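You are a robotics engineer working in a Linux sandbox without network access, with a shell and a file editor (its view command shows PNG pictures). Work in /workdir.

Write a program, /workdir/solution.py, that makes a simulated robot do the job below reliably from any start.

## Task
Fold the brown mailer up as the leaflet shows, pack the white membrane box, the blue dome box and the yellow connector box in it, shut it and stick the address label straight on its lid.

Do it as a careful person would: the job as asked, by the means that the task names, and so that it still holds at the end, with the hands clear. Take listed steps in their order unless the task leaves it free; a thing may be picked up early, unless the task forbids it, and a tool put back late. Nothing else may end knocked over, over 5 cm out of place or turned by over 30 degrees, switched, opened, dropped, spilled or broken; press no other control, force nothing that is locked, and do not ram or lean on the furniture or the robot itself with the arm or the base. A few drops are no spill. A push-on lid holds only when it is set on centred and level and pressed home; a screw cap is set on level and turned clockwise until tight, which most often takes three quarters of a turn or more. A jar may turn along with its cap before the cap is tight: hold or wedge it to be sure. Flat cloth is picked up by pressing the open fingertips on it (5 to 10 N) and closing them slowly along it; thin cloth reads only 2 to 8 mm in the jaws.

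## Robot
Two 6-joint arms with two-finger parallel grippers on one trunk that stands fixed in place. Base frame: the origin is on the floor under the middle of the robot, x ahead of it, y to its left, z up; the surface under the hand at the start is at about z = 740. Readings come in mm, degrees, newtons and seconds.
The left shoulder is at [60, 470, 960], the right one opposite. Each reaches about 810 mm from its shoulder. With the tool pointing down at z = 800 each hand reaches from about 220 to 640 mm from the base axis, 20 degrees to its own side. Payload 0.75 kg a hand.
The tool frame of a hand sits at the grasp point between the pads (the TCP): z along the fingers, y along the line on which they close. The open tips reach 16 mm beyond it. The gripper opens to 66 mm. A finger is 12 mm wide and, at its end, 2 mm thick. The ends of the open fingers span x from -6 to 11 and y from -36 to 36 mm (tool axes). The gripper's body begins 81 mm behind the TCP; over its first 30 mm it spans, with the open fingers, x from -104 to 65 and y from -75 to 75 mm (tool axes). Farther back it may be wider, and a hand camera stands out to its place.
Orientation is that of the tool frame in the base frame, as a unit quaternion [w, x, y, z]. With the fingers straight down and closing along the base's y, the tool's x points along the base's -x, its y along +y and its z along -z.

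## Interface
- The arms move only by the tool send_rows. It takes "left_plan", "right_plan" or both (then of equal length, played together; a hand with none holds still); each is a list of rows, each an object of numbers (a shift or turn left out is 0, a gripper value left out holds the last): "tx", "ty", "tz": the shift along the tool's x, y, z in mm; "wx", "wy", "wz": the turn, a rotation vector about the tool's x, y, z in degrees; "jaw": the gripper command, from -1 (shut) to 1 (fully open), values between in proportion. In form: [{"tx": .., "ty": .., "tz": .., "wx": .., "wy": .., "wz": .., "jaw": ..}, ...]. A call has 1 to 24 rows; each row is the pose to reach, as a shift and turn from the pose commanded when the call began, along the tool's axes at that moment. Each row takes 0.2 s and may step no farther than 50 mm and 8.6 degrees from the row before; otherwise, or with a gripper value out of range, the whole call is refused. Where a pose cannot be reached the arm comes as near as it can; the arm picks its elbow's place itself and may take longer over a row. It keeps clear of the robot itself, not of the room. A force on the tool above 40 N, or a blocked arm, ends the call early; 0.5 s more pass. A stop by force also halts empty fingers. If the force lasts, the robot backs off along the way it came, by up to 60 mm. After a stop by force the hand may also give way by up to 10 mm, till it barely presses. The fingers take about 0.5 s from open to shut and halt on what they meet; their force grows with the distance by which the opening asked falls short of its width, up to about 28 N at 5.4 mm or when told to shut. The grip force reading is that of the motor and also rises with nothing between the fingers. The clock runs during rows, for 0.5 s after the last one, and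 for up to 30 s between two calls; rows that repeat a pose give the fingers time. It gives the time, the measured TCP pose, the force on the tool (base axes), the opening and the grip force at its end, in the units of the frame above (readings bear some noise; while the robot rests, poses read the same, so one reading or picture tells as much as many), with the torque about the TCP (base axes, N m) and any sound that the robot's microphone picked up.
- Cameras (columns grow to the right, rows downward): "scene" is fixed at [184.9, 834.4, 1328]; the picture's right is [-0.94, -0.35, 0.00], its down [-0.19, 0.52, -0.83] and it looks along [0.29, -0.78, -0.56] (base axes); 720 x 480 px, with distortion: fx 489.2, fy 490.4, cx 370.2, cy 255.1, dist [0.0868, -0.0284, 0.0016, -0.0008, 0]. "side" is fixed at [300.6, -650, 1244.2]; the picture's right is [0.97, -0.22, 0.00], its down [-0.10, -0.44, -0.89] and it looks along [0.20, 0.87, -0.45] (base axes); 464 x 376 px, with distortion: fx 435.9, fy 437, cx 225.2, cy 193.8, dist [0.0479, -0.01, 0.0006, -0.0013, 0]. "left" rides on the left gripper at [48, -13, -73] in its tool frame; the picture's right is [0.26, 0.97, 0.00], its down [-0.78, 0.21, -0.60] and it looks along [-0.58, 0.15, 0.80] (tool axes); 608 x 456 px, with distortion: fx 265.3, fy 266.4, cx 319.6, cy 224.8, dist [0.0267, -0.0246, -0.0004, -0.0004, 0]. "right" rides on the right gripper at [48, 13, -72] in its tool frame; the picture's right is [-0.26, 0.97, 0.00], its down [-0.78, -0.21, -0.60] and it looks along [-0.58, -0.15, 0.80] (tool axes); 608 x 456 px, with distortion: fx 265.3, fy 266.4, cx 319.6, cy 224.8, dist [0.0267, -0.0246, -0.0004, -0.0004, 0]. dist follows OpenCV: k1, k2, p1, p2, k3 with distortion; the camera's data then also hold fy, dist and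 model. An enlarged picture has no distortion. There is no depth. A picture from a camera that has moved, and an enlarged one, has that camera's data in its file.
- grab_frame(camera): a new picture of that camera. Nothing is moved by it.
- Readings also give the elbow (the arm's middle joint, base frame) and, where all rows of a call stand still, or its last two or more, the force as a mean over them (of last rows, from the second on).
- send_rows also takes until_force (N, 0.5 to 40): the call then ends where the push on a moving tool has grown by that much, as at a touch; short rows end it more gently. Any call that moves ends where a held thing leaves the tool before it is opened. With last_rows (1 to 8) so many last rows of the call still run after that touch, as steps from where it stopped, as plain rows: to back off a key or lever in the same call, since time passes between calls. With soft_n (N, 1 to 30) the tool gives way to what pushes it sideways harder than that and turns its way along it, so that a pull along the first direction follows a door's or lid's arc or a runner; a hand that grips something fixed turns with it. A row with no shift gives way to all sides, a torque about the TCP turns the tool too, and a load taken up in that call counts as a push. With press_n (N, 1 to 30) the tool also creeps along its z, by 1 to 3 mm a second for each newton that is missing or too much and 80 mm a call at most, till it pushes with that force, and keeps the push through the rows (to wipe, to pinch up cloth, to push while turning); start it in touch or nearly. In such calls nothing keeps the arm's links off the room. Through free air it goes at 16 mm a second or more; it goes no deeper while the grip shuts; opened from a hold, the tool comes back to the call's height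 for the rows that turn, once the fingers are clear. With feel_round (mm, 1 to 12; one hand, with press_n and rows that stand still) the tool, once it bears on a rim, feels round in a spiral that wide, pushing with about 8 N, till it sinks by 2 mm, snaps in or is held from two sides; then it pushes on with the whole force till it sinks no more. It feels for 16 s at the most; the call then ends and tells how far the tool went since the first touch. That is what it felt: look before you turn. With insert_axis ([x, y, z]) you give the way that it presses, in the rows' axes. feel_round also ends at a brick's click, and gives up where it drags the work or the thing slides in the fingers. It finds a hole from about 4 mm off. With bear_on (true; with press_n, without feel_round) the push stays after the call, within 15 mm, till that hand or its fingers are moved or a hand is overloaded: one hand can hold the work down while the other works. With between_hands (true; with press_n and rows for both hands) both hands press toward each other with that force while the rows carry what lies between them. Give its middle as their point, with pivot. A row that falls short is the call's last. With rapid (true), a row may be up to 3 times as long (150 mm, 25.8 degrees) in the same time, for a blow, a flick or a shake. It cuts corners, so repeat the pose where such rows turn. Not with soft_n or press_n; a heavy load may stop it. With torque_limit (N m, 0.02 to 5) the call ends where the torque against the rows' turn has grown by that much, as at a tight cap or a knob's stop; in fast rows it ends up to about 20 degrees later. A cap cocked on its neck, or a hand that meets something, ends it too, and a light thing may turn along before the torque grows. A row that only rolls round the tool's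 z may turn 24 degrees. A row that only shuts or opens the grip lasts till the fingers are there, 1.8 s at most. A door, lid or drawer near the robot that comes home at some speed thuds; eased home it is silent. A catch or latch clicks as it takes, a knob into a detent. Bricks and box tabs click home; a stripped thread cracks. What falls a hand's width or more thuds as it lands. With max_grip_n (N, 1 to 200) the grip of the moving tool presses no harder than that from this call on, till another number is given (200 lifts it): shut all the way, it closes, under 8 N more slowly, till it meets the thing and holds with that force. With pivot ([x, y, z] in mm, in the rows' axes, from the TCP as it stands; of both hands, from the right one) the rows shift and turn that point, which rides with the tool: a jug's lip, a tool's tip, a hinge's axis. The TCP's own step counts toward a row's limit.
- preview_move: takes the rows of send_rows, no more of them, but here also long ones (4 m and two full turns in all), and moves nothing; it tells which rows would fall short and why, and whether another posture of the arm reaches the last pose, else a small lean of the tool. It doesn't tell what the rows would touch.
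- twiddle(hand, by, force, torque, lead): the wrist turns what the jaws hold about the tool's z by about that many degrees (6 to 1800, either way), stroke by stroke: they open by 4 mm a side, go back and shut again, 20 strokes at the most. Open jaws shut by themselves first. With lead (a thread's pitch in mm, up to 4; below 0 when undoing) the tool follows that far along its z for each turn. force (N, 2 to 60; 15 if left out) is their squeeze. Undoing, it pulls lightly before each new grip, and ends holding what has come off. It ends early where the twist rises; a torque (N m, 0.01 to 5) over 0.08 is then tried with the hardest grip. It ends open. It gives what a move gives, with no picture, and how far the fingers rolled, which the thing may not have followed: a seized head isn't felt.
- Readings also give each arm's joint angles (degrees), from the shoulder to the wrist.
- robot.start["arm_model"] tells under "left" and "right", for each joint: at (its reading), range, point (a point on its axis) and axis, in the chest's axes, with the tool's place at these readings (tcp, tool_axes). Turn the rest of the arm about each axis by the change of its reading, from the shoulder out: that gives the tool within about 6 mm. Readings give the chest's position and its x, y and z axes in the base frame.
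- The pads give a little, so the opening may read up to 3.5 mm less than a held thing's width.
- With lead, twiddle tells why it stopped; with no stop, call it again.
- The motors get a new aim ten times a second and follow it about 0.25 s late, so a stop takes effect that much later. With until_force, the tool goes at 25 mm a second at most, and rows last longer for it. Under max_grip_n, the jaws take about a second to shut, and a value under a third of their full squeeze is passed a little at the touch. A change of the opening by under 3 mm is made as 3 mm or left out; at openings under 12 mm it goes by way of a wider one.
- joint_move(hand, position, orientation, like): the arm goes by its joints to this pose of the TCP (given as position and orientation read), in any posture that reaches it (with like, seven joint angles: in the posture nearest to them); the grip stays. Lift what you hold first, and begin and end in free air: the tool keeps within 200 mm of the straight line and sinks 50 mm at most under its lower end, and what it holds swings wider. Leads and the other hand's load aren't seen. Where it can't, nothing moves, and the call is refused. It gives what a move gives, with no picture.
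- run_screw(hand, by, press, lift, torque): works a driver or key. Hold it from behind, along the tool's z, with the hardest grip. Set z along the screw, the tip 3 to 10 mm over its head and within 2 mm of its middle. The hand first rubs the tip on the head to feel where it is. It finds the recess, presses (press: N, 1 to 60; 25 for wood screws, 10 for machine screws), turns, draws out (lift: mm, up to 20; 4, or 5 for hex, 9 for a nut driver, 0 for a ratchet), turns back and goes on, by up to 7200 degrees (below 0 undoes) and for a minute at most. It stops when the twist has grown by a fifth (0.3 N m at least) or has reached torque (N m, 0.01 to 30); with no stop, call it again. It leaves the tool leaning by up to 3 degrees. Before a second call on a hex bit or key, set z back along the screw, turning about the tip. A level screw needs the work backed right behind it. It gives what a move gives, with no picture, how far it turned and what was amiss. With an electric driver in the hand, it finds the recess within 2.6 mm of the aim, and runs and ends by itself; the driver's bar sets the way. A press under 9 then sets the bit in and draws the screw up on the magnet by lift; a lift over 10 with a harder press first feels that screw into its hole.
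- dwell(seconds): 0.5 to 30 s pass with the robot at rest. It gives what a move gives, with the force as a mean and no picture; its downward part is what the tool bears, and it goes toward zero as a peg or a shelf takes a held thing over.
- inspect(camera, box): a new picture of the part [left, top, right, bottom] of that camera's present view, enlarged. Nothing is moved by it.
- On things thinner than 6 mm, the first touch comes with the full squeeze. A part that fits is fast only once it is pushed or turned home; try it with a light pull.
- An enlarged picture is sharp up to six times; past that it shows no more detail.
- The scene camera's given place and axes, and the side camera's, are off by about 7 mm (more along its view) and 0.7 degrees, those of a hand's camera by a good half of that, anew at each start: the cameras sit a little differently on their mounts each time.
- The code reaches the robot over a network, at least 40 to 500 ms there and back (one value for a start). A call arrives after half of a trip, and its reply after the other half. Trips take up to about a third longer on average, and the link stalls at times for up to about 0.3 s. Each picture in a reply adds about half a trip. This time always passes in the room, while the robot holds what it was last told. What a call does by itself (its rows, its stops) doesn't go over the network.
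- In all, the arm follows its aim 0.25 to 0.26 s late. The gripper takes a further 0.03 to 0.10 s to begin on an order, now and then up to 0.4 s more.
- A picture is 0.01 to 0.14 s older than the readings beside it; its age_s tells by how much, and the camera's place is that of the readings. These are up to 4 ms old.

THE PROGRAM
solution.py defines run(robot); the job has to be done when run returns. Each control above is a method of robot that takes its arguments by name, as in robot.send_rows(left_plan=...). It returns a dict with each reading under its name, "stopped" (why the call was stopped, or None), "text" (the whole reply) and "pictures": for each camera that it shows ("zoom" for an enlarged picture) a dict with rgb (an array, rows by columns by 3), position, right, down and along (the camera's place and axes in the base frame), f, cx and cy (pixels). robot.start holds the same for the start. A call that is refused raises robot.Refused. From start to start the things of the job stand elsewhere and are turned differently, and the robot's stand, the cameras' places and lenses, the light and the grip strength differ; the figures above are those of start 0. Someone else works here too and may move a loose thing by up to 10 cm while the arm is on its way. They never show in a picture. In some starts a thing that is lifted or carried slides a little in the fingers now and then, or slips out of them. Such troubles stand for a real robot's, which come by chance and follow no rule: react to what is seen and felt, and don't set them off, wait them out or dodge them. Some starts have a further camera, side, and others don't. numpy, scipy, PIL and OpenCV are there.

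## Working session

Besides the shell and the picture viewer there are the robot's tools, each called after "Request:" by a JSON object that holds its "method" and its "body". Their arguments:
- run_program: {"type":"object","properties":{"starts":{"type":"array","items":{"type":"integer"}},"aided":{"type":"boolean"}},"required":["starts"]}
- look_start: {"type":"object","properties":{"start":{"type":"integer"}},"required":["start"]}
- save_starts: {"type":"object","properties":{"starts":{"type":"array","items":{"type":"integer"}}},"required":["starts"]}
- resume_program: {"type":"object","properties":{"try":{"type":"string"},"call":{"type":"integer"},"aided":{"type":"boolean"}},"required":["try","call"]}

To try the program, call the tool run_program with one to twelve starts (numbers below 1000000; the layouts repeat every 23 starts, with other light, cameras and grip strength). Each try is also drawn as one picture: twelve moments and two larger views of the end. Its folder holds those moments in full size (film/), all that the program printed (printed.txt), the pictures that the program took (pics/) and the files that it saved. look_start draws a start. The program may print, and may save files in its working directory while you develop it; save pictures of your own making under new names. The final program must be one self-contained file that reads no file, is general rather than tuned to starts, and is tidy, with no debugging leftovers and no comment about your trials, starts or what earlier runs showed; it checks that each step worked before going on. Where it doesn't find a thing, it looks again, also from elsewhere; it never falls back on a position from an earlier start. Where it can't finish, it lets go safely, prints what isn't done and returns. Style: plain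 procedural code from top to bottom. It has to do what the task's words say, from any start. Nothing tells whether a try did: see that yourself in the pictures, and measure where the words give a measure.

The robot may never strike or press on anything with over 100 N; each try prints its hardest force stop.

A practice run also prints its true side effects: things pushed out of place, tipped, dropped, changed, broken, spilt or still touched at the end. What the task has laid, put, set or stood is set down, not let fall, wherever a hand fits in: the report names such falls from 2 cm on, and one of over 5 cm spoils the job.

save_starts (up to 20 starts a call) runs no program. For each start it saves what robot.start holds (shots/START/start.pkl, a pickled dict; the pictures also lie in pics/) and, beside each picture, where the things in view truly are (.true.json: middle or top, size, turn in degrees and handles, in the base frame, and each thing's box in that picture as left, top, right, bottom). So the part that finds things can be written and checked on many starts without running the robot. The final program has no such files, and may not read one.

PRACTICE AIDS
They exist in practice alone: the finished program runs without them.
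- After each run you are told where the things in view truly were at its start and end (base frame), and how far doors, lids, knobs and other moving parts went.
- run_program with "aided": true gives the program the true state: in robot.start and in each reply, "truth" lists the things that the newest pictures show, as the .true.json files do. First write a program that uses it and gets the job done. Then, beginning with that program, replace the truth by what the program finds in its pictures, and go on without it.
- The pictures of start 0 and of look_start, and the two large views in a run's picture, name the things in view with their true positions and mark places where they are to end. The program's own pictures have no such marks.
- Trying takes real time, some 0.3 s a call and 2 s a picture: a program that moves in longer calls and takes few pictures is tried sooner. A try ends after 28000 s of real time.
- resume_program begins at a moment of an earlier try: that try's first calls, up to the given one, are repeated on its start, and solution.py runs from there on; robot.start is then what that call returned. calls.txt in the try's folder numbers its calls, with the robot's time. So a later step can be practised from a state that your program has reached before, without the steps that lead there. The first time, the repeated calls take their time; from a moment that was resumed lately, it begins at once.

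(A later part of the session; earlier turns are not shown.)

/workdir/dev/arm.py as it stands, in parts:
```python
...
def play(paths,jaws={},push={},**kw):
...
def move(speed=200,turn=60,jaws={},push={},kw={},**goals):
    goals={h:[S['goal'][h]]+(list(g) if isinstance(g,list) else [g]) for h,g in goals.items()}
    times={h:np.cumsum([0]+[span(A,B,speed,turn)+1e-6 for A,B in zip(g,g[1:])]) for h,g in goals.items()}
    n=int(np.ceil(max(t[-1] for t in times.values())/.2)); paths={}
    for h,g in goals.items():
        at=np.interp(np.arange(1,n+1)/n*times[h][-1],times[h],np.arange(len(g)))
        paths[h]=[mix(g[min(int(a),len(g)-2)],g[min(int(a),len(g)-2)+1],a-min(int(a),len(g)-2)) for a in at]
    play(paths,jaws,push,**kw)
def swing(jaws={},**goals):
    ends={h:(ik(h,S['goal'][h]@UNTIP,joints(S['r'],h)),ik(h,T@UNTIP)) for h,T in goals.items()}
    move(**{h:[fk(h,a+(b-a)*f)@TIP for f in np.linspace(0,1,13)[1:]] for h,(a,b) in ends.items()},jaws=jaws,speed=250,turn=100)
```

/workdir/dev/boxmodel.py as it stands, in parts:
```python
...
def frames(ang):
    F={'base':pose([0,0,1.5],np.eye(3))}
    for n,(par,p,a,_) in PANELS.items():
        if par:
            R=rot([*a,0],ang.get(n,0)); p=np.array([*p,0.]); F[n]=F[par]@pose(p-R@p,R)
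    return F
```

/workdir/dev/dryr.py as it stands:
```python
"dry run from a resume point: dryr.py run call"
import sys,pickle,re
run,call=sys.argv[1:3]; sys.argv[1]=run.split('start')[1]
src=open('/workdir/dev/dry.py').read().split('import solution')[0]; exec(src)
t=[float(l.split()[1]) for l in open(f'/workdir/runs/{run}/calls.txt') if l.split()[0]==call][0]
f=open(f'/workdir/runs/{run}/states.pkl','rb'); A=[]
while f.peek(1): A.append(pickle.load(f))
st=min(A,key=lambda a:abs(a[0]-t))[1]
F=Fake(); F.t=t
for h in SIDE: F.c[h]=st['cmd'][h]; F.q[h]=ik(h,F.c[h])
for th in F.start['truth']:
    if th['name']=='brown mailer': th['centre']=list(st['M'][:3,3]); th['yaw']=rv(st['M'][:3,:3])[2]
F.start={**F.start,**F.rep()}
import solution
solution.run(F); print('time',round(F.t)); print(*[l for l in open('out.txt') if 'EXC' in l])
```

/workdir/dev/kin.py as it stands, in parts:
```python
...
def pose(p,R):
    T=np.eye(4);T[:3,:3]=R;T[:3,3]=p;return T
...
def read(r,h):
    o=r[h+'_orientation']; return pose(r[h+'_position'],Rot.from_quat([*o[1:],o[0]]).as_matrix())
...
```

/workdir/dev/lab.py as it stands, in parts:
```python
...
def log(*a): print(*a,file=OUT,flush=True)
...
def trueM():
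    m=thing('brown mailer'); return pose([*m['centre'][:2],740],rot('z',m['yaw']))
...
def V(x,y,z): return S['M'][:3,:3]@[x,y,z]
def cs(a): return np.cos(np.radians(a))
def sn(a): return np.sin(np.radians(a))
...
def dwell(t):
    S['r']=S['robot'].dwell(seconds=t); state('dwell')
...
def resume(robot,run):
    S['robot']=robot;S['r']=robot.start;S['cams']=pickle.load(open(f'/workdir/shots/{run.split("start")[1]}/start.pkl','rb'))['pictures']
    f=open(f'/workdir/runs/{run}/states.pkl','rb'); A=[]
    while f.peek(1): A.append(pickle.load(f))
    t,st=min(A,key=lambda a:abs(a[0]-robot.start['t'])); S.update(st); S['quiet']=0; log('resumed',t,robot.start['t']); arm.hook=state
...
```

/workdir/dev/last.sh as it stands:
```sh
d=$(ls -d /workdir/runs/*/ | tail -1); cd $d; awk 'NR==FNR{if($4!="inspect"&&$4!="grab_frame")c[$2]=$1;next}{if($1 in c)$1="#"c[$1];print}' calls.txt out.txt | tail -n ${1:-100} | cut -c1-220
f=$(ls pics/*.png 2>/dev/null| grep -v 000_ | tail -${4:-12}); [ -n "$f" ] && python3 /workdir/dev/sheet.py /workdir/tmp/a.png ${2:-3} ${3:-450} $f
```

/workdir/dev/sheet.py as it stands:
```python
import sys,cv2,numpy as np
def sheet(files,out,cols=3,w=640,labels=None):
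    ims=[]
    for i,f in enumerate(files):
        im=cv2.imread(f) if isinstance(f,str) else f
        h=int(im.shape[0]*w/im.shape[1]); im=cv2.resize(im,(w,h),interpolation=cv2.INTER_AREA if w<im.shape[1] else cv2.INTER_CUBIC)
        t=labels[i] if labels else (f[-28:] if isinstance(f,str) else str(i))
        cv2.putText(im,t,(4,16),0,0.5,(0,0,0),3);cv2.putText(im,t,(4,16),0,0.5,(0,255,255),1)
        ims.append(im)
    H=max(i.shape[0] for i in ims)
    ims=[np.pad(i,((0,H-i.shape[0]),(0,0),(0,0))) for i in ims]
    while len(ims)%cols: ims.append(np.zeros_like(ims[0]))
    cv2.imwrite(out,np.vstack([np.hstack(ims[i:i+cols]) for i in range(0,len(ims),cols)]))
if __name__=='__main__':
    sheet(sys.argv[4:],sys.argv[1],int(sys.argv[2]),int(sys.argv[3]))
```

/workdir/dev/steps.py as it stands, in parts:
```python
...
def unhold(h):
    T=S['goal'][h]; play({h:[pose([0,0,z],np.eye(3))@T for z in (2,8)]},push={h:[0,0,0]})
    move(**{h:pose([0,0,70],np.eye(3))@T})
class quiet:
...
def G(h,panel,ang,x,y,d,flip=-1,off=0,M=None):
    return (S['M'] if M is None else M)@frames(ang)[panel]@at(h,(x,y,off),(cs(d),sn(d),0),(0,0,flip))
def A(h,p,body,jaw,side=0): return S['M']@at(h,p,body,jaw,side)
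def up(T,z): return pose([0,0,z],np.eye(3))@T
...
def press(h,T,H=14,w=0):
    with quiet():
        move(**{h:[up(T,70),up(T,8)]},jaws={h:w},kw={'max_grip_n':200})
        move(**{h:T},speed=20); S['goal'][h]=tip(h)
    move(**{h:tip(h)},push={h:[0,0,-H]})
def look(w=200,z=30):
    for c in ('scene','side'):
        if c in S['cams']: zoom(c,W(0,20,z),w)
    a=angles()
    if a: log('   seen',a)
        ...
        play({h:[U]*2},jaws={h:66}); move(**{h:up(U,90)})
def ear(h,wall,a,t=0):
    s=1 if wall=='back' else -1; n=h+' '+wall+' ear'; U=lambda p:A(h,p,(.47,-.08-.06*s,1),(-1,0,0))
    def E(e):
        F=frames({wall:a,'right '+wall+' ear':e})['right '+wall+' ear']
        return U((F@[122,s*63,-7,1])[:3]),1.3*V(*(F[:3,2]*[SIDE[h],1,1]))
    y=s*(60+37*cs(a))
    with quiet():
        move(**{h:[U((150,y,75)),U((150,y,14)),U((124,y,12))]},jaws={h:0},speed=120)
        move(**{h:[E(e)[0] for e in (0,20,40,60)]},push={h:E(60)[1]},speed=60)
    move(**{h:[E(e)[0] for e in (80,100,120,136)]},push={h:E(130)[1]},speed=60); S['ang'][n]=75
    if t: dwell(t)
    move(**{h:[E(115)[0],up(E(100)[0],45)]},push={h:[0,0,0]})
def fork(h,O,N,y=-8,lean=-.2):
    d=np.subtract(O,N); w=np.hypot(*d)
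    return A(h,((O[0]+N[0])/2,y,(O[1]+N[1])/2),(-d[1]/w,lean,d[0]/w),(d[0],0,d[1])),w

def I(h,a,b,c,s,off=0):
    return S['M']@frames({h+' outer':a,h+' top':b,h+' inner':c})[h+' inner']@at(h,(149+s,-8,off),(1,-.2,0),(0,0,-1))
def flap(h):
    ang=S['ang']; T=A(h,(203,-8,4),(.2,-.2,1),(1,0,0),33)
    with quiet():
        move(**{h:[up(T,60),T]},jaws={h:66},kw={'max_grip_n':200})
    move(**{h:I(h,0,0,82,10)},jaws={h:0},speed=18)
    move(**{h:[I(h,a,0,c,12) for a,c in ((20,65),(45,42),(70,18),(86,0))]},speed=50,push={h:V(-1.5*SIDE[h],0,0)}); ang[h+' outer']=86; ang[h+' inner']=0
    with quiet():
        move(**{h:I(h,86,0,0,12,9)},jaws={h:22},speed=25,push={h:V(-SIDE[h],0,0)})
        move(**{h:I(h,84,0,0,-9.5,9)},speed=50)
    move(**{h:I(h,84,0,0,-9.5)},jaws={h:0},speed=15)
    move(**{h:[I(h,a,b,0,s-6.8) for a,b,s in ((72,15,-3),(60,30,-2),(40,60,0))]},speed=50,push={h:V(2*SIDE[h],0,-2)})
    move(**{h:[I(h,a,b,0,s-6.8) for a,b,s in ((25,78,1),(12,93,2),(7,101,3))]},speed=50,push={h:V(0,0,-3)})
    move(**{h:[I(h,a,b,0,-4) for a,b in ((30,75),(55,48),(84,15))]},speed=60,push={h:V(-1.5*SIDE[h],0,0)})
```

Request:
{"method": "resume_program", "body": {"try": "030_start12", "call": 113, "aided": true}}

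```text
start 12: the program ran to its end; ended at 160 s after 9 calls; force stops 0; side effects: pk box right side is still touched; picture: runs/044_start12/film.png
truly, at the start (base frame, mm): brown mailer middle [395.0, 18.0, 741.0], turned -88.0 degrees; white membrane box middle [310.0, 208.0, 748.0], turned -102.0 degrees; brown mailer inside top [399.0, 18.0, 743.0], turned -88.0 degrees; blue dome box middle [494.0, 276.0, 748.0], turned -14.0 degrees; yellow connector box middle [623.0, 177.0, 748.0], turned -95.0 degrees; address label middle [299.0, -358.0, 815.0], turned -80.0 degrees; brown mailer right front ear middle [328.0, -95.0, 741.0], turned to -0.0 degrees (shut 90.0, open 0.0); brown mailer right outer wall middle [400.0, -100.0, 741.0], turned to -0.0 degrees (shut 90.0, open 0.0); brown mailer right wall top middle [401.0, -128.0, 741.0], turned to 0.0 degrees (shut 90.0, open 0.0); brown mailer right inner wall middle [402.0, -155.0, 741.0], turned to 0.0 degrees (shut 90.0, open 0.0); brown mailer front wall middle [322.0, 15.0, 741.0], turned to 0.0 degrees (shut 90.0, open 0.0); brown mailer right back ear middle [471.0, -90.0, 741.0], turned to 0.0 degrees (shut 90.0, open 0.0); brown mailer back wall middle [468.0, 21.0, 741.0], turned to -0.0 degrees (shut 90.0, open 0.0); brown mailer left inner wall middle [388.0, 191.0, 741.0], turned to 0.0 degrees (shut 90.0, open 0.0); brown mailer left wall top middle [389.0, 164.0, 741.0], turned to 0.0 degrees (shut 90.0, open 0.0); brown mailer right lid wing middle [544.0, -76.0, 741.0], turned to 0.0 degrees (shut 90.0, open 0.0)
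truly, at the end (base frame, mm): brown mailer middle [361.0, 28.0, 742.0], turned -89.0 degrees; white membrane box middle [329.0, 422.0, 748.0], turned -180.0 degrees; brown mailer inside top [365.0, 28.0, 743.0], turned -89.0 degrees; blue dome box middle [515.0, 199.0, 748.0], turned -10.0 degrees; yellow connector box middle [623.0, 177.0, 748.0], turned -95.0 degrees; address label middle [299.0, -358.0, 815.0], turned -80.0 degrees; brown mailer right wall top middle [364.0, -118.0, 741.0], turned to 1.3 degrees (shut 90.0, open 0.0); brown mailer right outer wall middle [364.0, -90.0, 741.0], turned to -0.2 degrees (shut 90.0, open 0.0); brown mailer right inner wall middle [365.0, -143.0, 750.0], turned to 20.0 degrees (shut 90.0, open 0.0); brown mailer right front ear middle [307.0, -84.0, 763.0], turned to 0.2 degrees (shut 90.0, open 0.0); brown mailer left lid wing middle [425.0, 129.0, 836.0], turned to -0.5 degrees (shut 90.0, open 0.0); brown mailer right back ear middle [417.0, -81.0, 764.0], turned to -0.6 degrees (shut 90.0, open 0.0); brown mailer left back ear middle [411.0, 140.0, 764.0], turned to -0.6 degrees (shut 90.0, open 0.0); brown mailer right lid wing middle [430.0, -70.0, 837.0], turned to 1.3 degrees (shut 90.0, open 0.0); brown mailer left inner wall middle [357.0, 199.0, 750.0], turned to 19.5 degrees (shut 90.0, open 0.0); brown mailer left wall top middle [357.0, 174.0, 742.0], turned to 0.2 degrees (shut 90.0, open 0.0)
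truly, parts that move: brown mailer right front ear turns from 90 (shut) to 0 (open) degrees: -0 at the start, -0 to 0.4 on the way, 0.2 at the end; brown mailer right outer wall turns from 90 (shut) to 0 (open) degrees: -0 at the start, -0.4 to 2.9 on the way, -0.2 at the end; brown mailer right wall top turns from 90 (shut) to 0 (open) degrees: 0 at the start, 0 to 1.6 on the way, 1.3 at the end; brown mailer right inner wall turns from 90 (shut) to 0 (open) degrees: 0 at the start, 0 to 49.3 on the way, 20 at the end; brown mailer front wall turns from 90 (shut) to 0 (open) degrees: 0 at the start, 0 to 132.2 on the way, 68.3 at the end; brown mailer right back ear turns from 90 (shut) to 0 (open) degrees: 0 at the start, -9.7 to 1.4 on the way, -0.6 at the end; brown mailer back wall turns from 90 (shut) to 0 (open) degrees: -0 at the start, -0 to 76.9 on the way, 76.9 at the end; brown mailer left inner wall turns from 90 (shut) to 0 (open) degrees: 0 at the start, 0 to 49.5 on the way, 19.5 at the end
```

```bash
cd /workdir; bash dev/last.sh 100 2 500
```

```text
resumed 145.0 145.0
#114 10 l-60,-35,60 e2,-6,-4 w3/16 F7 l=8 rbe=-4
#117 10 dwell l-60,-37,57 e2,-8,-6 w3/15 F5 l=6 rbe=-10
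#118 11 l-61,61,98 e1,-2,-2 w2/14 F3 361,28,742,-89,0 bw=76 l=3 rbe=-1
#119 12 l-62,50,99 e0,1,-3 w30/0 F-3 l=1
#120 12 l-138,52,126 e-0,-0,-3 w30/0 F-3
```

```bash
cd /workdir; cat > solution.py <<'E'
import sys
sys.path.insert(0,'/workdir/dev')
from steps import *
@safe
def run(robot):
    resume(robot,'044_start12'); h='right'; g='left'; ang=S['ang']; S['M']=trueM(); ang['back']=77
    with quiet(): unhold(h)
    press(h,A(h,(140,0,3),(.62,0,1),(0,-1,0)))
    def Fw(a,off=-3): return A(g,(frames({'front':a})['front']@[60,-90,off,1])[:3],(.5,-.35 if a<100 else -.1,1),(0,-1,0))
    swing(left=up(Fw(68,-14),60),jaws={g:0}); move(left=[Fw(68,-14),Fw(80),Fw(100),Fw(120),Fw(138)],speed=60,push={g:V(0,2.5,-3)}); dwell(12)
    move(left=[Fw(120),Fw(100),Fw(75),up(Fw(75),60)],push={g:[0,0,0]},speed=80); ang['front']=80; S['M']=trueM()
    swing(left=A(g,(150,60,90),(.47,-.14,1),(-1,0,0)))
    ear(g,'back',77,2); ear(g,'front',80,5)
    with quiet(): unhold(h); swing(right=A(h,(150,60,90),(.47,-.14,1),(-1,0,0)),left=A(g,(50,-5,80),(.5,-.3,1),(0,-1,0)))
    S['M']=trueM(); press(g,A(g,(45,-5,3),(.5,-.3,1),(0,-1,0)))
    ear(h,'back',77,8); ear(h,'front',80,8); S['M']=trueM(); look(150)
E
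python3 dev/dryr.py 044_start12 122
```

```text
line | [10] | left joint-[ 61.0  13.0 123.0 -14.0  13.0 -13.0] 25
line | [10] | left joint-[ 62.0  22.0 124.0 -52.0   3.0  26.0] 7
line | [11] | left joint-[ 58.0  23.0 123.0 -24.0   4.0  -4.0] 8
line | [13] | left rail-left wing -6
line | [13] | left d405-left wing 4
line | [15] | left joint-[ 51.0  33.0 111.0  31.0   8.0 -64.0] 15
line | [15] | left joint-[ 51.0  34.0 111.0  35.0   7.0 -69.0] 13
line | [16] | right rail-right wing -6
line | [16] | right d405-right wing 4
time 238
```

```bash
cd /workdir; python3 - <<'E'
s=open('dev/steps.py').read()
s=s.replace("(.47,-.08-.06*s,1)","(.5,-.22-.2*s,1)").replace("y=s*(60+37*cs(a))","y=s*(66+37*cs(a))+6")
open('dev/steps.py','w').write(s)
E
sed -i 's/(.5,-.3,1),(0,-1,0)/(.3,-.25,1),(0,-1,0)/g; s/(.5,-.35 if a<100 else -.1,1)/(.2,-.3 if a<100 else -.1,1)/' solution.py; python3 dev/dryr.py 044_start12 122
```

```text
line | [13] | left rail-left wing 3 | left joint-[ 36.0  33.0 112.0  70.0   8.0 -37.0] 16
line | [13] | left joint-[ 42.0  28.0 120.0  99.0   4.0 -61.0] 8
line | [13] | left joint-[ 46.0  28.0 118.0  80.0   3.0 -38.0] 5
line | [13] | left joint-[ 46.0  21.0 118.0  17.0   8.0  25.0] 16
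line | [13] | left d405-left wing 4
line | [16] | right rail-right wing 6 | right joint-[ 42.0  37.0 102.0  29.0   9.0  10.0] 17
line | [16] | right joint-[ 49.0  33.0 110.0   8.0   5.0  36.0] 9
line | [16] | right joint-[ 52.0  33.0 107.0  -8.0   6.0  54.0] 13
line | [16] | right joint-[ 52.0  27.0 107.0  -4.0  13.0  50.0] 26
line | [16] | right d405-right wing 4
time 238
```

```bash
cd /workdir; python3 - <<'E'
s=open('dev/steps.py').read()
s=s.replace("(.5,-.22-.2*s,1)","(.68+.22*s,0,1)").replace("y=s*(66+37*cs(a))+6","y=s*(62+37*cs(a))")
open('dev/steps.py','w').write(s)
E
python3 dev/dryr.py 044_start12 122
```

```text
line | [13] | left d405-left wing 3
line | [16] | right d405-right wing 3
time 239
```

Request:
{"method": "resume_program", "body": {"try": "044_start12", "call": 122, "aided": true}}

```text
start 12: the program ran to its end; ended at 241 s after 38 calls; force stops 0; side effects: pk box is still touched; picture: runs/045_start12/film.png
truly, at the start (base frame, mm): brown mailer middle [395.0, 18.0, 741.0], turned -88.0 degrees; white membrane box middle [310.0, 208.0, 748.0], turned -102.0 degrees; brown mailer inside top [399.0, 18.0, 743.0], turned -88.0 degrees; blue dome box middle [494.0, 276.0, 748.0], turned -14.0 degrees; yellow connector box middle [623.0, 177.0, 748.0], turned -95.0 degrees; address label middle [299.0, -358.0, 815.0], turned -80.0 degrees; brown mailer right front ear middle [328.0, -95.0, 741.0], turned to -0.0 degrees (shut 90.0, open 0.0); brown mailer right outer wall middle [400.0, -100.0, 741.0], turned to -0.0 degrees (shut 90.0, open 0.0); brown mailer right wall top middle [401.0, -128.0, 741.0], turned to 0.0 degrees (shut 90.0, open 0.0); brown mailer right inner wall middle [402.0, -155.0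, 741.0], turned to 0.0 degrees (shut 90.0, open 0.0); brown mailer front wall middle [322.0, 15.0, 741.0], turned to 0.0 degrees (shut 90.0, open 0.0); brown mailer right back ear middle [471.0, -90.0, 741.0], turned to 0.0 degrees (shut 90.0, open 0.0); brown mailer back wall middle [468.0, 21.0, 741.0], turned to -0.0 degrees (shut 90.0, open 0.0); brown mailer left inner wall middle [388.0, 191.0, 741.0], turned to 0.0 degrees (shut 90.0, open 0.0); brown mailer left wall top middle [389.0, 164.0, 741.0], turned to 0.0 degrees (shut 90.0, open 0.0); brown mailer right lid wing middle [544.0, -76.0, 741.0], turned to 0.0 degrees (shut 90.0, open 0.0)
truly, at the end (base frame, mm): brown mailer middle [378.0, 30.0, 741.0], turned -94.0 degrees; white membrane box middle [329.0, 422.0, 748.0], turned -180.0 degrees; brown mailer inside top [382.0, 30.0, 743.0], turned -94.0 degrees; blue dome box middle [515.0, 199.0, 748.0], turned -10.0 degrees; yellow connector box middle [623.0, 177.0, 748.0], turned -95.0 degrees; address label middle [299.0, -358.0, 815.0], turned -80.0 degrees; brown mailer right front ear middle [331.0, -61.0, 771.0], turned to 77.4 degrees (shut 90.0, open 0.0); brown mailer left front ear middle [346.0, 127.0, 771.0], turned to 76.6 degrees (shut 90.0, open 0.0); brown mailer left back ear middle [421.0, 121.0, 769.0], turned to 77.6 degrees (shut 90.0, open 0.0); brown mailer front wall middle [320.0, 35.0, 763.0], turned to 64.2 degrees (shut 90.0, open 0.0); brown mailer right back ear middle [406.0, -68.0, 769.0], turned to 75.7 degrees (shut 90.0, open 0.0); brown mailer left outer wall middle [388.0, 148.0, 742.0], turned to 0.4 degrees (shut 90.0, open 0.0); brown mailer back wall middle [433.0, 26.0, 765.0], turned to 74.7 degrees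 (shut 90.0, open 0.0); brown mailer right outer wall middle [369.0, -88.0, 742.0], turned to 0.0 degrees (shut 90.0, open 0.0); brown mailer right wall top middle [367.0, -116.0, 742.0], turned to -0.0 degrees (shut 90.0, open 0.0); brown mailer right lid wing middle [443.0, -75.0, 835.0], turned to 1.2 degrees (shut 90.0, open 0.0)
truly, parts that move: brown mailer right front ear turns from 90 (shut) to 0 (open) degrees: -0 at the start, -2 to 131.6 on the way, 77.4 at the end; brown mailer right outer wall turns from 90 (shut) to 0 (open) degrees: -0 at the start, -3.6 to 0.3 on the way, 0 at the end; brown mailer right wall top turns from 90 (shut) to 0 (open) degrees: 0 at the start, -0.2 to 1.8 on the way, -0 at the end; brown mailer right inner wall turns from 90 (shut) to 0 (open) degrees: 0 at the start, 0 to 20 on the way, 20 at the end; brown mailer front wall turns from 90 (shut) to 0 (open) degrees: 0 at the start, 0 to 116.8 on the way, 64.2 at the end; brown mailer right back ear turns from 90 (shut) to 0 (open) degrees: 0 at the start, -9.7 to 129.2 on the way, 75.7 at the end; brown mailer back wall turns from 90 (shut) to 0 (open) degrees: -0 at the start, -0 to 78.6 on the way, 74.7 at the end; brown mailer left inner wall turns from 90 (shut) to 0 (open) degrees: 0 at the start, 0 to 19.5 on the way, 19.4 at the end
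```

```bash
cd /workdir; bash dev/last.sh 100 2 500
```

```text
resumed 159.4 159.5
#127 8 r138,2,5 e-0,1,-0 w0/16 F21 362,29,742,-89,0 rwt=0
#128 10 l-57,-79,96 e3,-2,2 w0/16 F-2 bw=79
#129 10 l-61,-17,31 e-1,3,-0 w0/15 F3 377,29,741,-94,0 fw=117
#130 10 dwell l-61,-14,31 e-1,5,-1 w0/16 F3 378,29,741,-94,0
#131 11 l-60,-61,99 e0,1,-2 w0/16 F-3 379,29,742,-94,0 fw=69
#132 12 l-154,60,90 e-4,0,0 w0/15 F0
#135 13 l-70,25,21 e2,0,-1 w0/16 F1 bw=75 lbe=140
#136 13 dwell l-70,26,21 e2,1,-1 w0/16 F2
#137 13 l-90,19,66 e1,-1,-2 w0/16 F-2 lbe=79
#140 13 l-70,-24,20 e1,-0,-0 w0/15 F2 379,28,741,-94,0 fw=66 lbe=78 lfe=132
#141 13 dwell l-69,-24,21 e2,0,0 w0/16 F1
#142 13 l-92,-19,66 e-1,-1,-1 w0/16 F-2 379,28,742,-94,0 lfe=78
#148 15 l-45,-7,4 e-1,-1,-1 w0/16 F16 378,27,741,-95,0
#151 16 r73,26,21 e2,1,-1 w0/16 F2 rbe=126
#152 16 dwell r72,27,21 e1,2,-1 w0/16 F2 377,27,741,-95,0 rbe=129
#153 16 r94,18,65 e3,-1,-3 w0/16 F-2 rbe=76
#156 16 r71,-28,20 e-1,-4,-0 w0/16 F2 379,30,741,-94,0 fw=64 rfe=130
#157 16 dwell r69,-28,20 e-2,-4,-0 w0/16 F1 378,30,741,-94,0 rfe=132
#158 16 r93,-20,65 e2,-1,-1 w0/16 F-2 rfe=78
```

```bash
cd /workdir; cat > solution.py <<'E'
import sys
sys.path.insert(0,'/workdir/dev')
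from steps import *
@safe
def run(robot):
    resume(robot,'044_start12'); h='right'; g='left'; ang=S['ang']; S['M']=trueM(); ang['back']=77
    H=A(h,(60,18,3),(.45,-.2,1),(1,0,0))
    with quiet(): unhold(h); swing(right=A(h,(170,0,110),(.45,-.2,1),(1,0,0)))
    press(h,H,20)
    def Fw(a,off=-3): return A(g,(frames({'front':a})['front']@[45,-88,off,1])[:3],(.4,-.1,1),(1,0,0))
    swing(left=A(g,(170,-40,110),(.4,-.1,1),(1,0,0)),jaws={g:0}); move(left=[up(Fw(68,-20),60),Fw(68,-20)])
    move(left=[Fw(80),Fw(100),Fw(120),Fw(138)],speed=60,push={g:V(0,2.5,-3)})
    for a in (150,160): move(left=Fw(a),speed=30,push={g:V(0,1.5,-4)})
    dwell(3)
    move(left=[Fw(140),Fw(120),Fw(100),Fw(75,-10),up(Fw(75,-10),60)],push={g:[0,0,0]},speed=80); ang['front']=80; S['M']=trueM()
E
python3 dev/dryr.py 044_start12 122
```

```text
line | [9] | right cam-right wing 2
line | [9] | right cam-right wing 1
line | [11] | left joint-[  38.0    5.0  128.0   26.0   32.0 -163.0] 23
time 181
```

Request:
{"method": "resume_program", "body": {"try": "044_start12", "call": 122, "aided": true}}

```text
start 12: the program ran to its end; ended at 181 s after 13 calls; force stops 0; side effects: pk box is still touched; picture: runs/046_start12/film.png
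truly, at the start (base frame, mm): brown mailer middle [395.0, 18.0, 741.0], turned -88.0 degrees; white membrane box middle [310.0, 208.0, 748.0], turned -102.0 degrees; brown mailer inside top [399.0, 18.0, 743.0], turned -88.0 degrees; blue dome box middle [494.0, 276.0, 748.0], turned -14.0 degrees; yellow connector box middle [623.0, 177.0, 748.0], turned -95.0 degrees; address label middle [299.0, -358.0, 815.0], turned -80.0 degrees; brown mailer right front ear middle [328.0, -95.0, 741.0], turned to -0.0 degrees (shut 90.0, open 0.0); brown mailer right outer wall middle [400.0, -100.0, 741.0], turned to -0.0 degrees (shut 90.0, open 0.0); brown mailer right wall top middle [401.0, -128.0, 741.0], turned to 0.0 degrees (shut 90.0, open 0.0); brown mailer right inner wall middle [402.0, -155.0, 741.0], turned to 0.0 degrees (shut 90.0, open 0.0); brown mailer front wall middle [322.0, 15.0, 741.0], turned to 0.0 degrees (shut 90.0, open 0.0); brown mailer right back ear middle [471.0, -90.0, 741.0], turned to 0.0 degrees (shut 90.0, open 0.0); brown mailer back wall middle [468.0, 21.0, 741.0], turned to -0.0 degrees (shut 90.0, open 0.0); brown mailer left inner wall middle [388.0, 191.0, 741.0], turned to 0.0 degrees (shut 90.0, open 0.0); brown mailer left wall top middle [389.0, 164.0, 741.0], turned to 0.0 degrees (shut 90.0, open 0.0); brown mailer right lid wing middle [544.0, -76.0, 741.0], turned to 0.0 degrees (shut 90.0, open 0.0)
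truly, at the end (base frame, mm): brown mailer middle [362.0, 26.0, 741.0], turned -90.0 degrees; white membrane box middle [329.0, 422.0, 748.0], turned -180.0 degrees; brown mailer inside top [366.0, 26.0, 743.0], turned -90.0 degrees; blue dome box middle [515.0, 199.0, 748.0], turned -10.0 degrees; yellow connector box middle [623.0, 177.0, 748.0], turned -95.0 degrees; address label middle [299.0, -358.0, 815.0], turned -80.0 degrees; brown mailer right outer wall middle [362.0, -92.0, 742.0], turned to 0.1 degrees (shut 90.0, open 0.0); brown mailer right back ear middle [415.0, -85.0, 764.0], turned to -0.6 degrees (shut 90.0, open 0.0); brown mailer back wall middle [416.0, 26.0, 766.0], turned to 78.6 degrees (shut 90.0, open 0.0); brown mailer right wall top middle [362.0, -120.0, 742.0], turned to 1.2 degrees (shut 90.0, open 0.0); brown mailer right front ear middle [302.0, -81.0, 765.0], turned to -35.8 degrees (shut 90.0, open 0.0); brown mailer front wall middle [314.0, 26.0, 766.0], turned to 90.4 degrees (shut 90.0, open 0.0); brown mailer right lid wing middle [429.0, -74.0, 836.0], turned to 1.3 degrees (shut 90.0, open 0.0); brown mailer left front ear middle [302.0, 133.0, 765.0], turned to -35.8 degrees (shut 90.0, open 0.0); brown mailer right inner wall middle [362.0, -145.0, 750.0], turned to 20.0 degrees (shut 90.0, open 0.0); brown mailer lid middle [429.0, 26.0, 836.0], turned to 0.8 degrees (shut 90.0, open 0.0)
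truly, parts that move: brown mailer right front ear turns from 90 (shut) to 0 (open) degrees: -0 at the start, -69.9 to 0.2 on the way, -35.8 at the end; brown mailer right outer wall turns from 90 (shut) to 0 (open) degrees: -0 at the start, -0.2 to 0.2 on the way, 0.1 at the end; brown mailer right wall top turns from 90 (shut) to 0 (open) degrees: 0 at the start, 0 to 1.3 on the way, 1.2 at the end; brown mailer right inner wall turns from 90 (shut) to 0 (open) degrees: 0 at the start, 0 to 20 on the way, 20 at the end; brown mailer front wall turns from 90 (shut) to 0 (open) degrees: 0 at the start, 0 to 158.2 on the way, 90.4 at the end; brown mailer right back ear turns from 90 (shut) to 0 (open) degrees: 0 at the start, -0.6 to 0 on the way, -0.6 at the end; brown mailer back wall turns from 90 (shut) to 0 (open) degrees: -0 at the start, -0 to 78.7 on the way, 78.6 at the end; brown mailer left inner wall turns from 90 (shut) to 0 (open) degrees: 0 at the start, 0 to 19.5 on the way, 19.5 at the end
```

```bash
cd /workdir; bash dev/last.sh 100 2 500
```

```text
resumed 159.4 159.5
#128 9 r59,18,3 e1,-0,-1 w0/16 F18 360,27,741,-89,0 bw=79
#129 11 l-170,-39,110 e0,1,-0 w0/16 F-1
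#130 11 l-46,-82,30 e-1,0,-1 w0/16 F1
#131 12 l-44,-26,30 e1,-5,-1 w0/16 F7 361,27,741,-89,0 fw=137 lfe=-4 rfe=-4
#132 13 l-44,-22,25 e1,-6,2 w0/16 F16 361,26,741,-90,0 fw=144 lfe=-20 rfe=-20
#133 13 l-43,-18,22 e2,-6,4 w0/16 F22 362,26,741,-90,0 fw=150 lfe=-37 rfe=-37
#134 14 dwell l-43,-15,17 e2,-3,-0 w0/16 F10 fw=158 lfe=-70 rfe=-70
#135 15 l-44,-67,96 e1,1,-1 w0/15 F-2 fw=90 lfe=-36 rfe=-36
```

```bash
cd /workdir; python3 - <<'E'
s=open('dev/steps.py').read()
s=s.replace("def ear(h,wall,a,t=0):","def ear(h,wall,a,t=0,e0=0):").replace("y=s*(62+37*cs(a))","y=s*(62+37*cs(a)+44*sn(-e0))").replace("(80,100,120,136)","(80,100,120,141)")
s=s.replace("""for a,b in ((30,75),(55,48),(84,15))]},speed=60,push={h:V(-1.5*SIDE[h],0,0)})
""","""for a,b in ((30,75),(55,48),(84,15),(108,-8))]},speed=60,push={h:V(-3*SIDE[h],0,0)}); dwell(3)
    move(**{h:[I(h,85,8,0,-4),I(h,62,20,0,-4)]},push={h:[0,0,0]},speed=80); ang.update({h+' outer':62,h+' top':20})
    move(**{h:I(h,62,20,0,2,6)},jaws={h:30},speed=20); move(**{h:I(h,62,20,0,70,6)})
""")
open('dev/steps.py','w').write(s)
E
cat > solution.py <<'E'
import sys
sys.path.insert(0,'/workdir/dev')
from steps import *
@safe
def run(robot):
    resume(robot,'046_start12'); h='right'; g='left'; ang=S['ang']; S['M']=trueM(); ang['front']=90
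    swing(left=A(g,(160,40,90),(.7,0,1),(-1,0,0)))
    ear(g,'back',77,2); ear(g,'front',88,2,-36)
    with quiet(): unhold(h); move(right=A(h,(170,0,110),(.45,-.2,1),(1,0,0))); swing(right=A(h,(160,40,90),(.7,0,1),(-1,0,0)),left=A(g,(150,-10,110),(.45,-.2,1),(1,0,0)))
    S['M']=trueM(); press(g,A(g,(45,-5,3),(.45,-.2,1),(1,0,0)),18)
    ear(h,'back',77,2); ear(h,'front',88,2,-36); S['M']=trueM()
    move(right=A(h,(190,-8,90),(.4,-.1,1),(-1,0,0))); swing(right=A(h,(200,-8,90),(.2,-.2,1),(1,0,0),33))
    flap(h); look(130); S['M']=trueM()
    T,w=fork(h,(142,56),(132,62))
    move(right=[up(T,55),T],jaws={h:w},speed=100)
    for O,N in (((128,38),(98,60)),((96,36),(62,58)),((96,32),(61,44)),((96,25),(67,30)),((96,18),(75,20))):
        T,w=fork(h,O,N); move(right=T,jaws={h:w},push={h:V(-1.5,0,0)},speed=30,turn=25)
    for w in (14,0): move(right=fork(h,(96,16),(84,16))[0],jaws={h:w},speed=20,push={h:[0,0,0]}); dwell(.5)
    look(110)
E
python3 dev/dryr.py 046_start12 135
```

```text
line | [7] | right cam-right wing 7
line | [8] | left d405-left wing -1
line | [9] | right cam-right wing 4
line | [9] | left joint-[  40.0    8.0  125.0   26.0   25.0 -163.0] 24
line | [10] | left joint-[  51.0   33.0  109.0   26.0   14.0 -154.0] 28
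line | [10] | left joint-[  51.0   34.0  109.0   28.0   13.0 -156.0] 26
line | [11] | right d405-right wing -1
line | [13] | right rail-right inner 7
line | [13] | right rail-right inner -12
line | [13] | hands rail-rail 5 | right rail-right inner -2
line | [15] | right joint-[  45.0   22.0  119.0   59.0   15.0 -187.0] -24
line | [17] | right joint-[  46.0   26.0  118.0   87.0   16.0 -213.0] -76
line | [17] | right joint-[  48.0   27.0  116.0   78.0   15.0 -203.0] -56
line | [17] | right rail-right inner 2
time 260
```

```bash
cd /workdir; python3 - <<'E'
s=open('dev/steps.py').read()
s=s.replace("(.68+.22*s,0,1)","(.7+.24*s,-.06-.06*s,1)")
open('dev/steps.py','w').write(s)
s=open('solution.py').read()
s=s.replace("(45,-5,3),(.45,-.2,1)","(52,-8,3),(.4,-.15,1)")
s=s.replace("T,w=fork(h,(142,56),(132,62))","T,w=fork(h,(142,60),(132,63),0,0)")
s=s.replace("for O,N in (((128,38),(98,60)),((96,36),(62,58)),((96,32),(61,44)),((96,25),(67,30)),((96,18),(75,20))):","for O,N,k in (((140,40),(95,60),0),((115,37),(70,57),0),((96,38),(58,54),.2),((96,32),(61,43),.6),((96,25),(67,30),1),((96,18),(75,20),1)):").replace("fork(h,O,N);","fork(h,O,N,-8*k,-.2*k);")
open('solution.py','w').write(s)
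E
python3 dev/dryr.py 046_start12 135
```

```text
line | [7] | right cam-right wing 7
line | [8] | left d405-left wing -1
line | [9] | right cam-right wing 4
line | [9] | left joint-[  40.0    8.0  125.0   26.0   25.0 -163.0] 24
line | [11] | right d405-right wing -1
line | [13] | right rail-right inner 7
line | [13] | right rail-right inner -12
line | [13] | hands rail-rail 7 | right rail-right inner -2
line | [17] | right joint-[  44.0   30.0  103.0   32.0   34.0 -161.0] 28
line | [17] | right joint-[  45.0   30.0  102.0   31.0   34.0 -160.0] 29
line | [17] | right rail-right inner 2
time 261
```

```bash
cd /workdir; python3 - <<'E'
s=open('dev/steps.py').read()
s=s.replace("U=lambda p:A(h,p,(.7+.24*s,-.06-.06*s,1),(-1,0,0))","U=lambda p,k=0:A(h,p,(.9-.6*k,-.35*k,1) if s>0 else (.46,0,1),(-1,0,0))").replace("return U((F@[122,s*63,-7,1])[:3]),","return U((F@[122,s*63,-7,1])[:3],min(e/80,1)),")
open('dev/steps.py','w').write(s)
E
python3 dev/dryr.py 046_start12 135
```

```text
line | [7] | right cam-right wing 7
line | [8] | left joint-[ 41.0  28.0 116.0  40.0  13.0   2.0] 25
line | [8] | left d405-tuck 2
line | [8] | left d405-left wing -1
line | [9] | right cam-right wing 4
line | [9] | left joint-[  40.0    8.0  125.0   26.0   25.0 -163.0] 24
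line | [11] | right d405-tuck 2
line | [11] | right d405-right wing -1
line | [13] | right rail-right inner 7
line | [13] | right rail-right inner -12
line | [13] | hands rail-rail 7 | right rail-right inner -2
line | [17] | right joint-[  44.0   30.0  103.0   32.0   34.0 -161.0] 28
line | [17] | right joint-[  45.0   30.0  102.0   31.0   34.0 -160.0] 29
line | [17] | right rail-right inner 2
time 261
```

```bash
cd /workdir; sed -i 's/(.9-.6\*k,-.35\*k,1) if s>0 else (.46,0,1)/(.9-.55*k,-.35*k,1) if s>0 else (.46-.16*k,-.25*k,1)/' dev/steps.py; python3 dev/dryr.py 046_start12 135 | head -8
```

```text
line | [7] | right cam-right wing 7
line | [8] | left joint-[ 40.0  28.0 117.0  51.0  12.0 -10.0] 25
line | [8] | left d405-tuck 6 | left joint-[ 49.0  29.0 113.0  -9.0  12.0  55.0] 24
line | [8] | left joint-[ 48.0  26.0 119.0  18.0  15.0  31.0] 30
line | [9] | right cam-right wing 4
line | [9] | left joint-[  40.0    8.0  125.0   26.0   25.0 -163.0] 24
line | [11] | right d405-tuck 6
line | [13] | right rail-right inner 7
```

Request:
{"method": "resume_program", "body": {"try": "046_start12", "call": 135, "aided": true}}

```text
start 12: the program ran to its end; ended at 262 s after 51 calls; force stops 0; side effects: pk box is still touched; pk box right side is still touched; pk box right inner is still touched; picture: runs/047_start12/film.png
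truly, at the start (base frame, mm): brown mailer middle [395.0, 18.0, 741.0], turned -88.0 degrees; white membrane box middle [310.0, 208.0, 748.0], turned -102.0 degrees; brown mailer inside top [399.0, 18.0, 743.0], turned -88.0 degrees; blue dome box middle [494.0, 276.0, 748.0], turned -14.0 degrees; yellow connector box middle [623.0, 177.0, 748.0], turned -95.0 degrees; address label middle [299.0, -358.0, 815.0], turned -80.0 degrees; brown mailer right front ear middle [328.0, -95.0, 741.0], turned to -0.0 degrees (shut 90.0, open 0.0); brown mailer right outer wall middle [400.0, -100.0, 741.0], turned to -0.0 degrees (shut 90.0, open 0.0); brown mailer right wall top middle [401.0, -128.0, 741.0], turned to 0.0 degrees (shut 90.0, open 0.0); brown mailer right inner wall middle [402.0, -155.0, 741.0], turned to 0.0 degrees (shut 90.0, open 0.0); brown mailer front wall middle [322.0, 15.0, 741.0], turned to 0.0 degrees (shut 90.0, open 0.0); brown mailer right back ear middle [471.0, -90.0, 741.0], turned to 0.0 degrees (shut 90.0, open 0.0); brown mailer back wall middle [468.0, 21.0, 741.0], turned to -0.0 degrees (shut 90.0, open 0.0); brown mailer left inner wall middle [388.0, 191.0, 741.0], turned to 0.0 degrees (shut 90.0, open 0.0); brown mailer left wall top middle [389.0, 164.0, 741.0], turned to 0.0 degrees (shut 90.0, open 0.0); brown mailer right lid wing middle [544.0, -76.0, 741.0], turned to 0.0 degrees (shut 90.0, open 0.0)
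truly, at the end (base frame, mm): brown mailer middle [368.0, 25.0, 741.0], turned -89.0 degrees; white membrane box middle [329.0, 422.0, 748.0], turned -180.0 degrees; brown mailer inside top [372.0, 25.0, 743.0], turned -89.0 degrees; blue dome box middle [515.0, 199.0, 748.0], turned -10.0 degrees; yellow connector box middle [623.0, 177.0, 748.0], turned -95.0 degrees; address label middle [299.0, -358.0, 815.0], turned -80.0 degrees; brown mailer right wall top middle [370.0, -66.0, 793.0], turned to 54.4 degrees (shut 90.0, open 0.0); brown mailer right inner wall middle [369.0, -47.0, 778.0], turned to 81.9 degrees (shut 90.0, open 0.0); brown mailer right front ear middle [335.0, -65.0, 769.0], turned to 90.1 degrees (shut 90.0, open 0.0); brown mailer right outer wall middle [370.0, -68.0, 766.0], turned to 89.0 degrees (shut 90.0, open 0.0); brown mailer left front ear middle [325.0, 129.0, 768.0], turned to 44.6 degrees (shut 90.0, open 0.0); brown mailer right back ear middle [409.0, -64.0, 771.0], turned to 89.9 degrees (shut 90.0, open 0.0); brown mailer left outer wall middle [365.0, 143.0, 742.0], turned to 1.0 degrees (shut 90.0, open 0.0); brown mailer left back ear middle [406.0, 120.0, 771.0], turned to 79.7 degrees (shut 90.0, open 0.0); brown mailer front wall middle [313.0, 24.0, 765.0], turned to 74.1 degrees (shut 90.0, open 0.0); brown mailer left wall top middle [365.0, 171.0, 742.0], turned to 0.2 degrees (shut 90.0, open 0.0)
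truly, parts that move: brown mailer right front ear turns from 90 (shut) to 0 (open) degrees: -0 at the start, -69.9 to 157.4 on the way, 90.1 at the end; brown mailer right outer wall turns from 90 (shut) to 0 (open) degrees: -0 at the start, -0.2 to 104.5 on the way, 89 at the end; brown mailer right wall top turns from 90 (shut) to 0 (open) degrees: 0 at the start, -6.3 to 75.9 on the way, 54.4 at the end; brown mailer right inner wall turns from 90 (shut) to 0 (open) degrees: 0 at the start, 0 to 81.9 on the way, 81.9 at the end; brown mailer front wall turns from 90 (shut) to 0 (open) degrees: 0 at the start, 0 to 158.2 on the way, 74.1 at the end; brown mailer right back ear turns from 90 (shut) to 0 (open) degrees: 0 at the start, -1.3 to 141.3 on the way, 89.9 at the end; brown mailer back wall turns from 90 (shut) to 0 (open) degrees: -0 at the start, -0 to 81.4 on the way, 64.1 at the end; brown mailer left inner wall turns from 90 (shut) to 0 (open) degrees: 0 at the start, 0 to 19.5 on the way, 19.4 at the end
```

```bash
cd /workdir; bash dev/last.sh 100 2 500
```

```text
resumed 181.1 181.1
#136 7 l-162,39,88 e-2,-1,-2 w0/16 F1
#139 8 l-68,27,21 e1,0,-1 w0/16 F1 bw=74 lbe=143
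#140 8 dwell l-67,28,21 e2,1,-0 w0/15 F1 lbe=145
#141 8 l-93,20,67 e-2,1,-2 w0/16 F-3 lbe=80
#144 8 l-96,-12,11 e-27,12,-6 w0/15 F17 366,21,741,-91,0 lfe=86
#145 8 dwell l-95,-11,11 e-26,12,-6 w0/16 F15 366,20,741,-91,0
#146 8 l-92,-16,62 e-1,0,-0 w0/16 F-2 fw=82 lfe=52
#153 10 l-53,-10,4 e-1,-1,-0 w0/16 F21 365,21,741,-91,0 lfe=48 rlw=-0
#156 11 r70,28,21 e1,1,0 w0/15 F1 bw=73 rbe=132
#157 11 dwell r69,28,21 e0,2,0 w0/16 F0
#158 11 r93,20,66 e1,0,-2 w0/16 F-2 rbe=74
#161 11 r68,-26,16 e-1,-3,-1 w0/16 F2 368,25,741,-89,0 fw=72 lfe=45 rfe=157
#162 11 dwell r68,-26,16 e-2,-3,-1 w0/16 F1
#163 11 r93,-17,59 e2,-1,-4 w0/16 F-2 rfe=89
#164 12 r193,-8,90 e3,-0,0 w0/16 F-2
#165 12 r168,-9,95 e1,0,-1 w0/16 F0
#167 13 r151,-5,14 e0,3,2 w4/4 F6 riw=66 rwt=9
#168 13 r96,-7,70 e-2,1,1 w2/20 F2 rbe=88 riw=4 row=86 rwt=-3
#171 13 r91,-8,57 e-7,0,10 w3/6 F7 rbe=90 rfe=90 row=90 rwt=-6
#172 13 r132,-7,32 e1,1,-1 w4/20 F-1 rbe=73 rfe=88 riw=26 row=36 rwt=45
#173 13 r139,-7,11 e-0,1,1 w4/20 F6 riw=28 row=9 rwt=76
#174 13 r79,-8,51 e2,-0,-0 w2/20 F2 rbe=141 rfe=147 riw=2 row=103 rwt=-3
#175 13 dwell r78,-8,50 e0,-0,-1 w2/20 F1 fw=68 rbe=136 rfe=144 row=104 rwt=-5
#176 13 r117,-8,45 e1,0,-3 w2/20 F-0 fw=72 rbe=79 rfe=88 riw=5 row=58 rwt=21
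#177 13 r113,-8,54 e1,-0,-1 w30/0 F-2 riw=13 rwt=18
#178 13 r122,-11,123 e1,-3,1 w30/0 F-1 bw=64
#181 15 r143,-0,59 e1,-0,-1 w10/0 F2
#182 17 r136,-1,41 e-3,-1,1 w49/0 F2 rbe=86 riw=23 row=84 rwt=26
#183 17 r114,0,38 e-1,0,0 w49/0 F2 rbe=106 rfe=118 riw=29 row=97 rwt=41
#184 17 r91,-0,41 e-4,1,3 w41/0 F2 rbe=101 rfe=105 riw=38 row=94 rwt=45
#185 17 r93,-5,34 e-4,0,2 w37/1 F2 rbe=93 rfe=95 riw=52 row=90 rwt=58
#186 17 r78,-7,31 e-4,1,4 w30/0 F0 fw=74 rbe=90 rfe=90 riw=82 row=89 rwt=54 stopped: stopped in row 2 (right hand): the held thing left the tool; the commanded pose is now the stopped in row 2 (right hand): the held thin
EXC  RuntimeError('stop')
```

```bash
cd /workdir; cat > solution.py <<'E'
import sys
sys.path.insert(0,'/workdir/dev')
from steps import *
@safe
def run(robot):
    resume(robot,'042_start12'); h='right'
    F=lambda a,M=None,u=3:G(h,'front',{'front':a},40+u*.27,-48.5-u,-75,M=M)
    fw=lambda:[t['now'] for t in S['r']['truth'] if 'front wall' in t['name']]
    S['M']=trueM(); S['quiet']=1
    move(right=F(82)); move(right=F(82),jaws={h:0},push={h:[0,0,-3]}); S['M']=pose([440,-60,740],rot('z',-80)); move(right=F(82))
    for a,t in ((72,0),(93,0),(62,0),(93,0),(50,0),(93,0),(93,5),(62,5),(93,0),(110,2),(120,2)):
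        move(right=F(a),jaws={h:0},push={h:[0,0,-3]},turn=40); dwell(.5+t); x=fw()
        play({h:[F(a)]*2},jaws={h:66},push={h:[0,0,0]}); log(a,t,x,fw()); S['M']=trueM()
E
python3 dev/dryr.py 042_start12 92
```

```text
line | [12] | right rail-platform -6
line | [12] | right rail-platform -2
line | [13] | right rail-platform 0
time 197
```

Request:
{"method": "resume_program", "body": {"try": "042_start12", "call": 92, "aided": true}}

```text
start 12: the program ran to its end; ended at 167 s after 16 calls; force stops 0; side effects: pk box front is still touched; picture: runs/048_start12/film.png
truly, at the start (base frame, mm): brown mailer middle [395.0, 18.0, 741.0], turned -88.0 degrees; white membrane box middle [310.0, 208.0, 748.0], turned -102.0 degrees; brown mailer inside top [399.0, 18.0, 743.0], turned -88.0 degrees; blue dome box middle [494.0, 276.0, 748.0], turned -14.0 degrees; yellow connector box middle [623.0, 177.0, 748.0], turned -95.0 degrees; address label middle [299.0, -358.0, 815.0], turned -80.0 degrees; brown mailer right front ear middle [328.0, -95.0, 741.0], turned to -0.0 degrees (shut 90.0, open 0.0); brown mailer right outer wall middle [400.0, -100.0, 741.0], turned to -0.0 degrees (shut 90.0, open 0.0); brown mailer right wall top middle [401.0, -128.0, 741.0], turned to 0.0 degrees (shut 90.0, open 0.0); brown mailer right inner wall middle [402.0, -155.0, 741.0], turned to 0.0 degrees (shut 90.0, open 0.0); brown mailer front wall middle [322.0, 15.0, 741.0], turned to 0.0 degrees (shut 90.0, open 0.0); brown mailer right back ear middle [471.0, -90.0, 741.0], turned to 0.0 degrees (shut 90.0, open 0.0); brown mailer back wall middle [468.0, 21.0, 741.0], turned to -0.0 degrees (shut 90.0, open 0.0); brown mailer left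 inner wall middle [388.0, 191.0, 741.0], turned to 0.0 degrees (shut 90.0, open 0.0); brown mailer left wall top middle [389.0, 164.0, 741.0], turned to 0.0 degrees (shut 90.0, open 0.0); brown mailer right lid wing middle [544.0, -76.0, 741.0], turned to 0.0 degrees (shut 90.0, open 0.0)
truly, at the end (base frame, mm): brown mailer middle [455.0, -50.0, 742.0], turned -77.0 degrees; white membrane box middle [329.0, 422.0, 748.0], turned -180.0 degrees; brown mailer inside top [459.0, -49.0, 743.0], turned -77.0 degrees; blue dome box middle [494.0, 276.0, 748.0], turned -14.0 degrees; yellow connector box middle [623.0, 177.0, 748.0], turned -95.0 degrees; address label middle [299.0, -358.0, 815.0], turned -80.0 degrees; brown mailer front wall middle [401.0, -63.0, 765.0], turned to 74.2 degrees (shut 90.0, open 0.0); brown mailer right front ear middle [426.0, -170.0, 764.0], turned to -1.1 degrees (shut 90.0, open 0.0); brown mailer right outer wall middle [481.0, -165.0, 742.0], turned to 0.0 degrees (shut 90.0, open 0.0); brown mailer right wall top middle [487.0, -192.0, 742.0], turned to 0.6 degrees (shut 90.0, open 0.0); brown mailer back wall middle [526.0, -34.0, 742.0], turned to -0.1 degrees (shut 90.0, open 0.0); brown mailer right inner wall middle [493.0, -217.0, 750.0], turned to 19.9 degrees (shut 90.0, open 0.0); brown mailer right back ear middle [549.0, -142.0, 742.0], turned to 0.5 degrees (shut 90.0, open 0.0); brown mailer left front ear middle [376.0, 45.0, 764.0], turned to -1.1 degrees (shut 90.0, open 0.0); brown mailer left outer wall middle [428.0, 65.0, 742.0], turned to 0.4 degrees (shut 90.0, open 0.0); eight keycap middle [424.0, 556.0, 753.0], turned -90.0 degrees
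truly, parts that move: brown mailer right front ear turns from 90 (shut) to 0 (open) degrees: -0 at the start, -1.1 to -0 on the way, -1.1 at the end; brown mailer right outer wall turns from 90 (shut) to 0 (open) degrees: -0 at the start, -0 to 0.4 on the way, 0 at the end; brown mailer right wall top turns from 90 (shut) to 0 (open) degrees: 0 at the start, 0 to 0.8 on the way, 0.6 at the end; brown mailer right inner wall turns from 90 (shut) to 0 (open) degrees: 0 at the start, 0 to 20 on the way, 19.9 at the end; brown mailer front wall turns from 90 (shut) to 0 (open) degrees: 0 at the start, 0 to 91.9 on the way, 74.2 at the end; brown mailer right back ear turns from 90 (shut) to 0 (open) degrees: 0 at the start, 0 to 0.5 on the way, 0.5 at the end; brown mailer back wall turns from 90 (shut) to 0 (open) degrees: -0 at the start, -0.1 to 0.1 on the way, -0.1 at the end; brown mailer left inner wall turns from 90 (shut) to 0 (open) degrees: 0 at the start, 0 to 0 on the way, 0 at the end
```

```bash
cd /workdir; bash dev/last.sh 100 2 500
```

```text
resumed 149.0 149.0
72 0 [72.2] [72.2]
93 0 [91.7] [81.2]
62 0 [62.7] [65.2]
93 0 [91.9] [81.2]
#108 12 r42,-60,2 e2,-4,1 w11/0 F0 455,-50,742,-77,0 fw=74 right hand out of reach, approached as far as the arm can: row 5 (row 5: the arm can't take that pose from this posture; short by 3.0 mm and 4.0 degr
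EXC  RuntimeError('stop')
```

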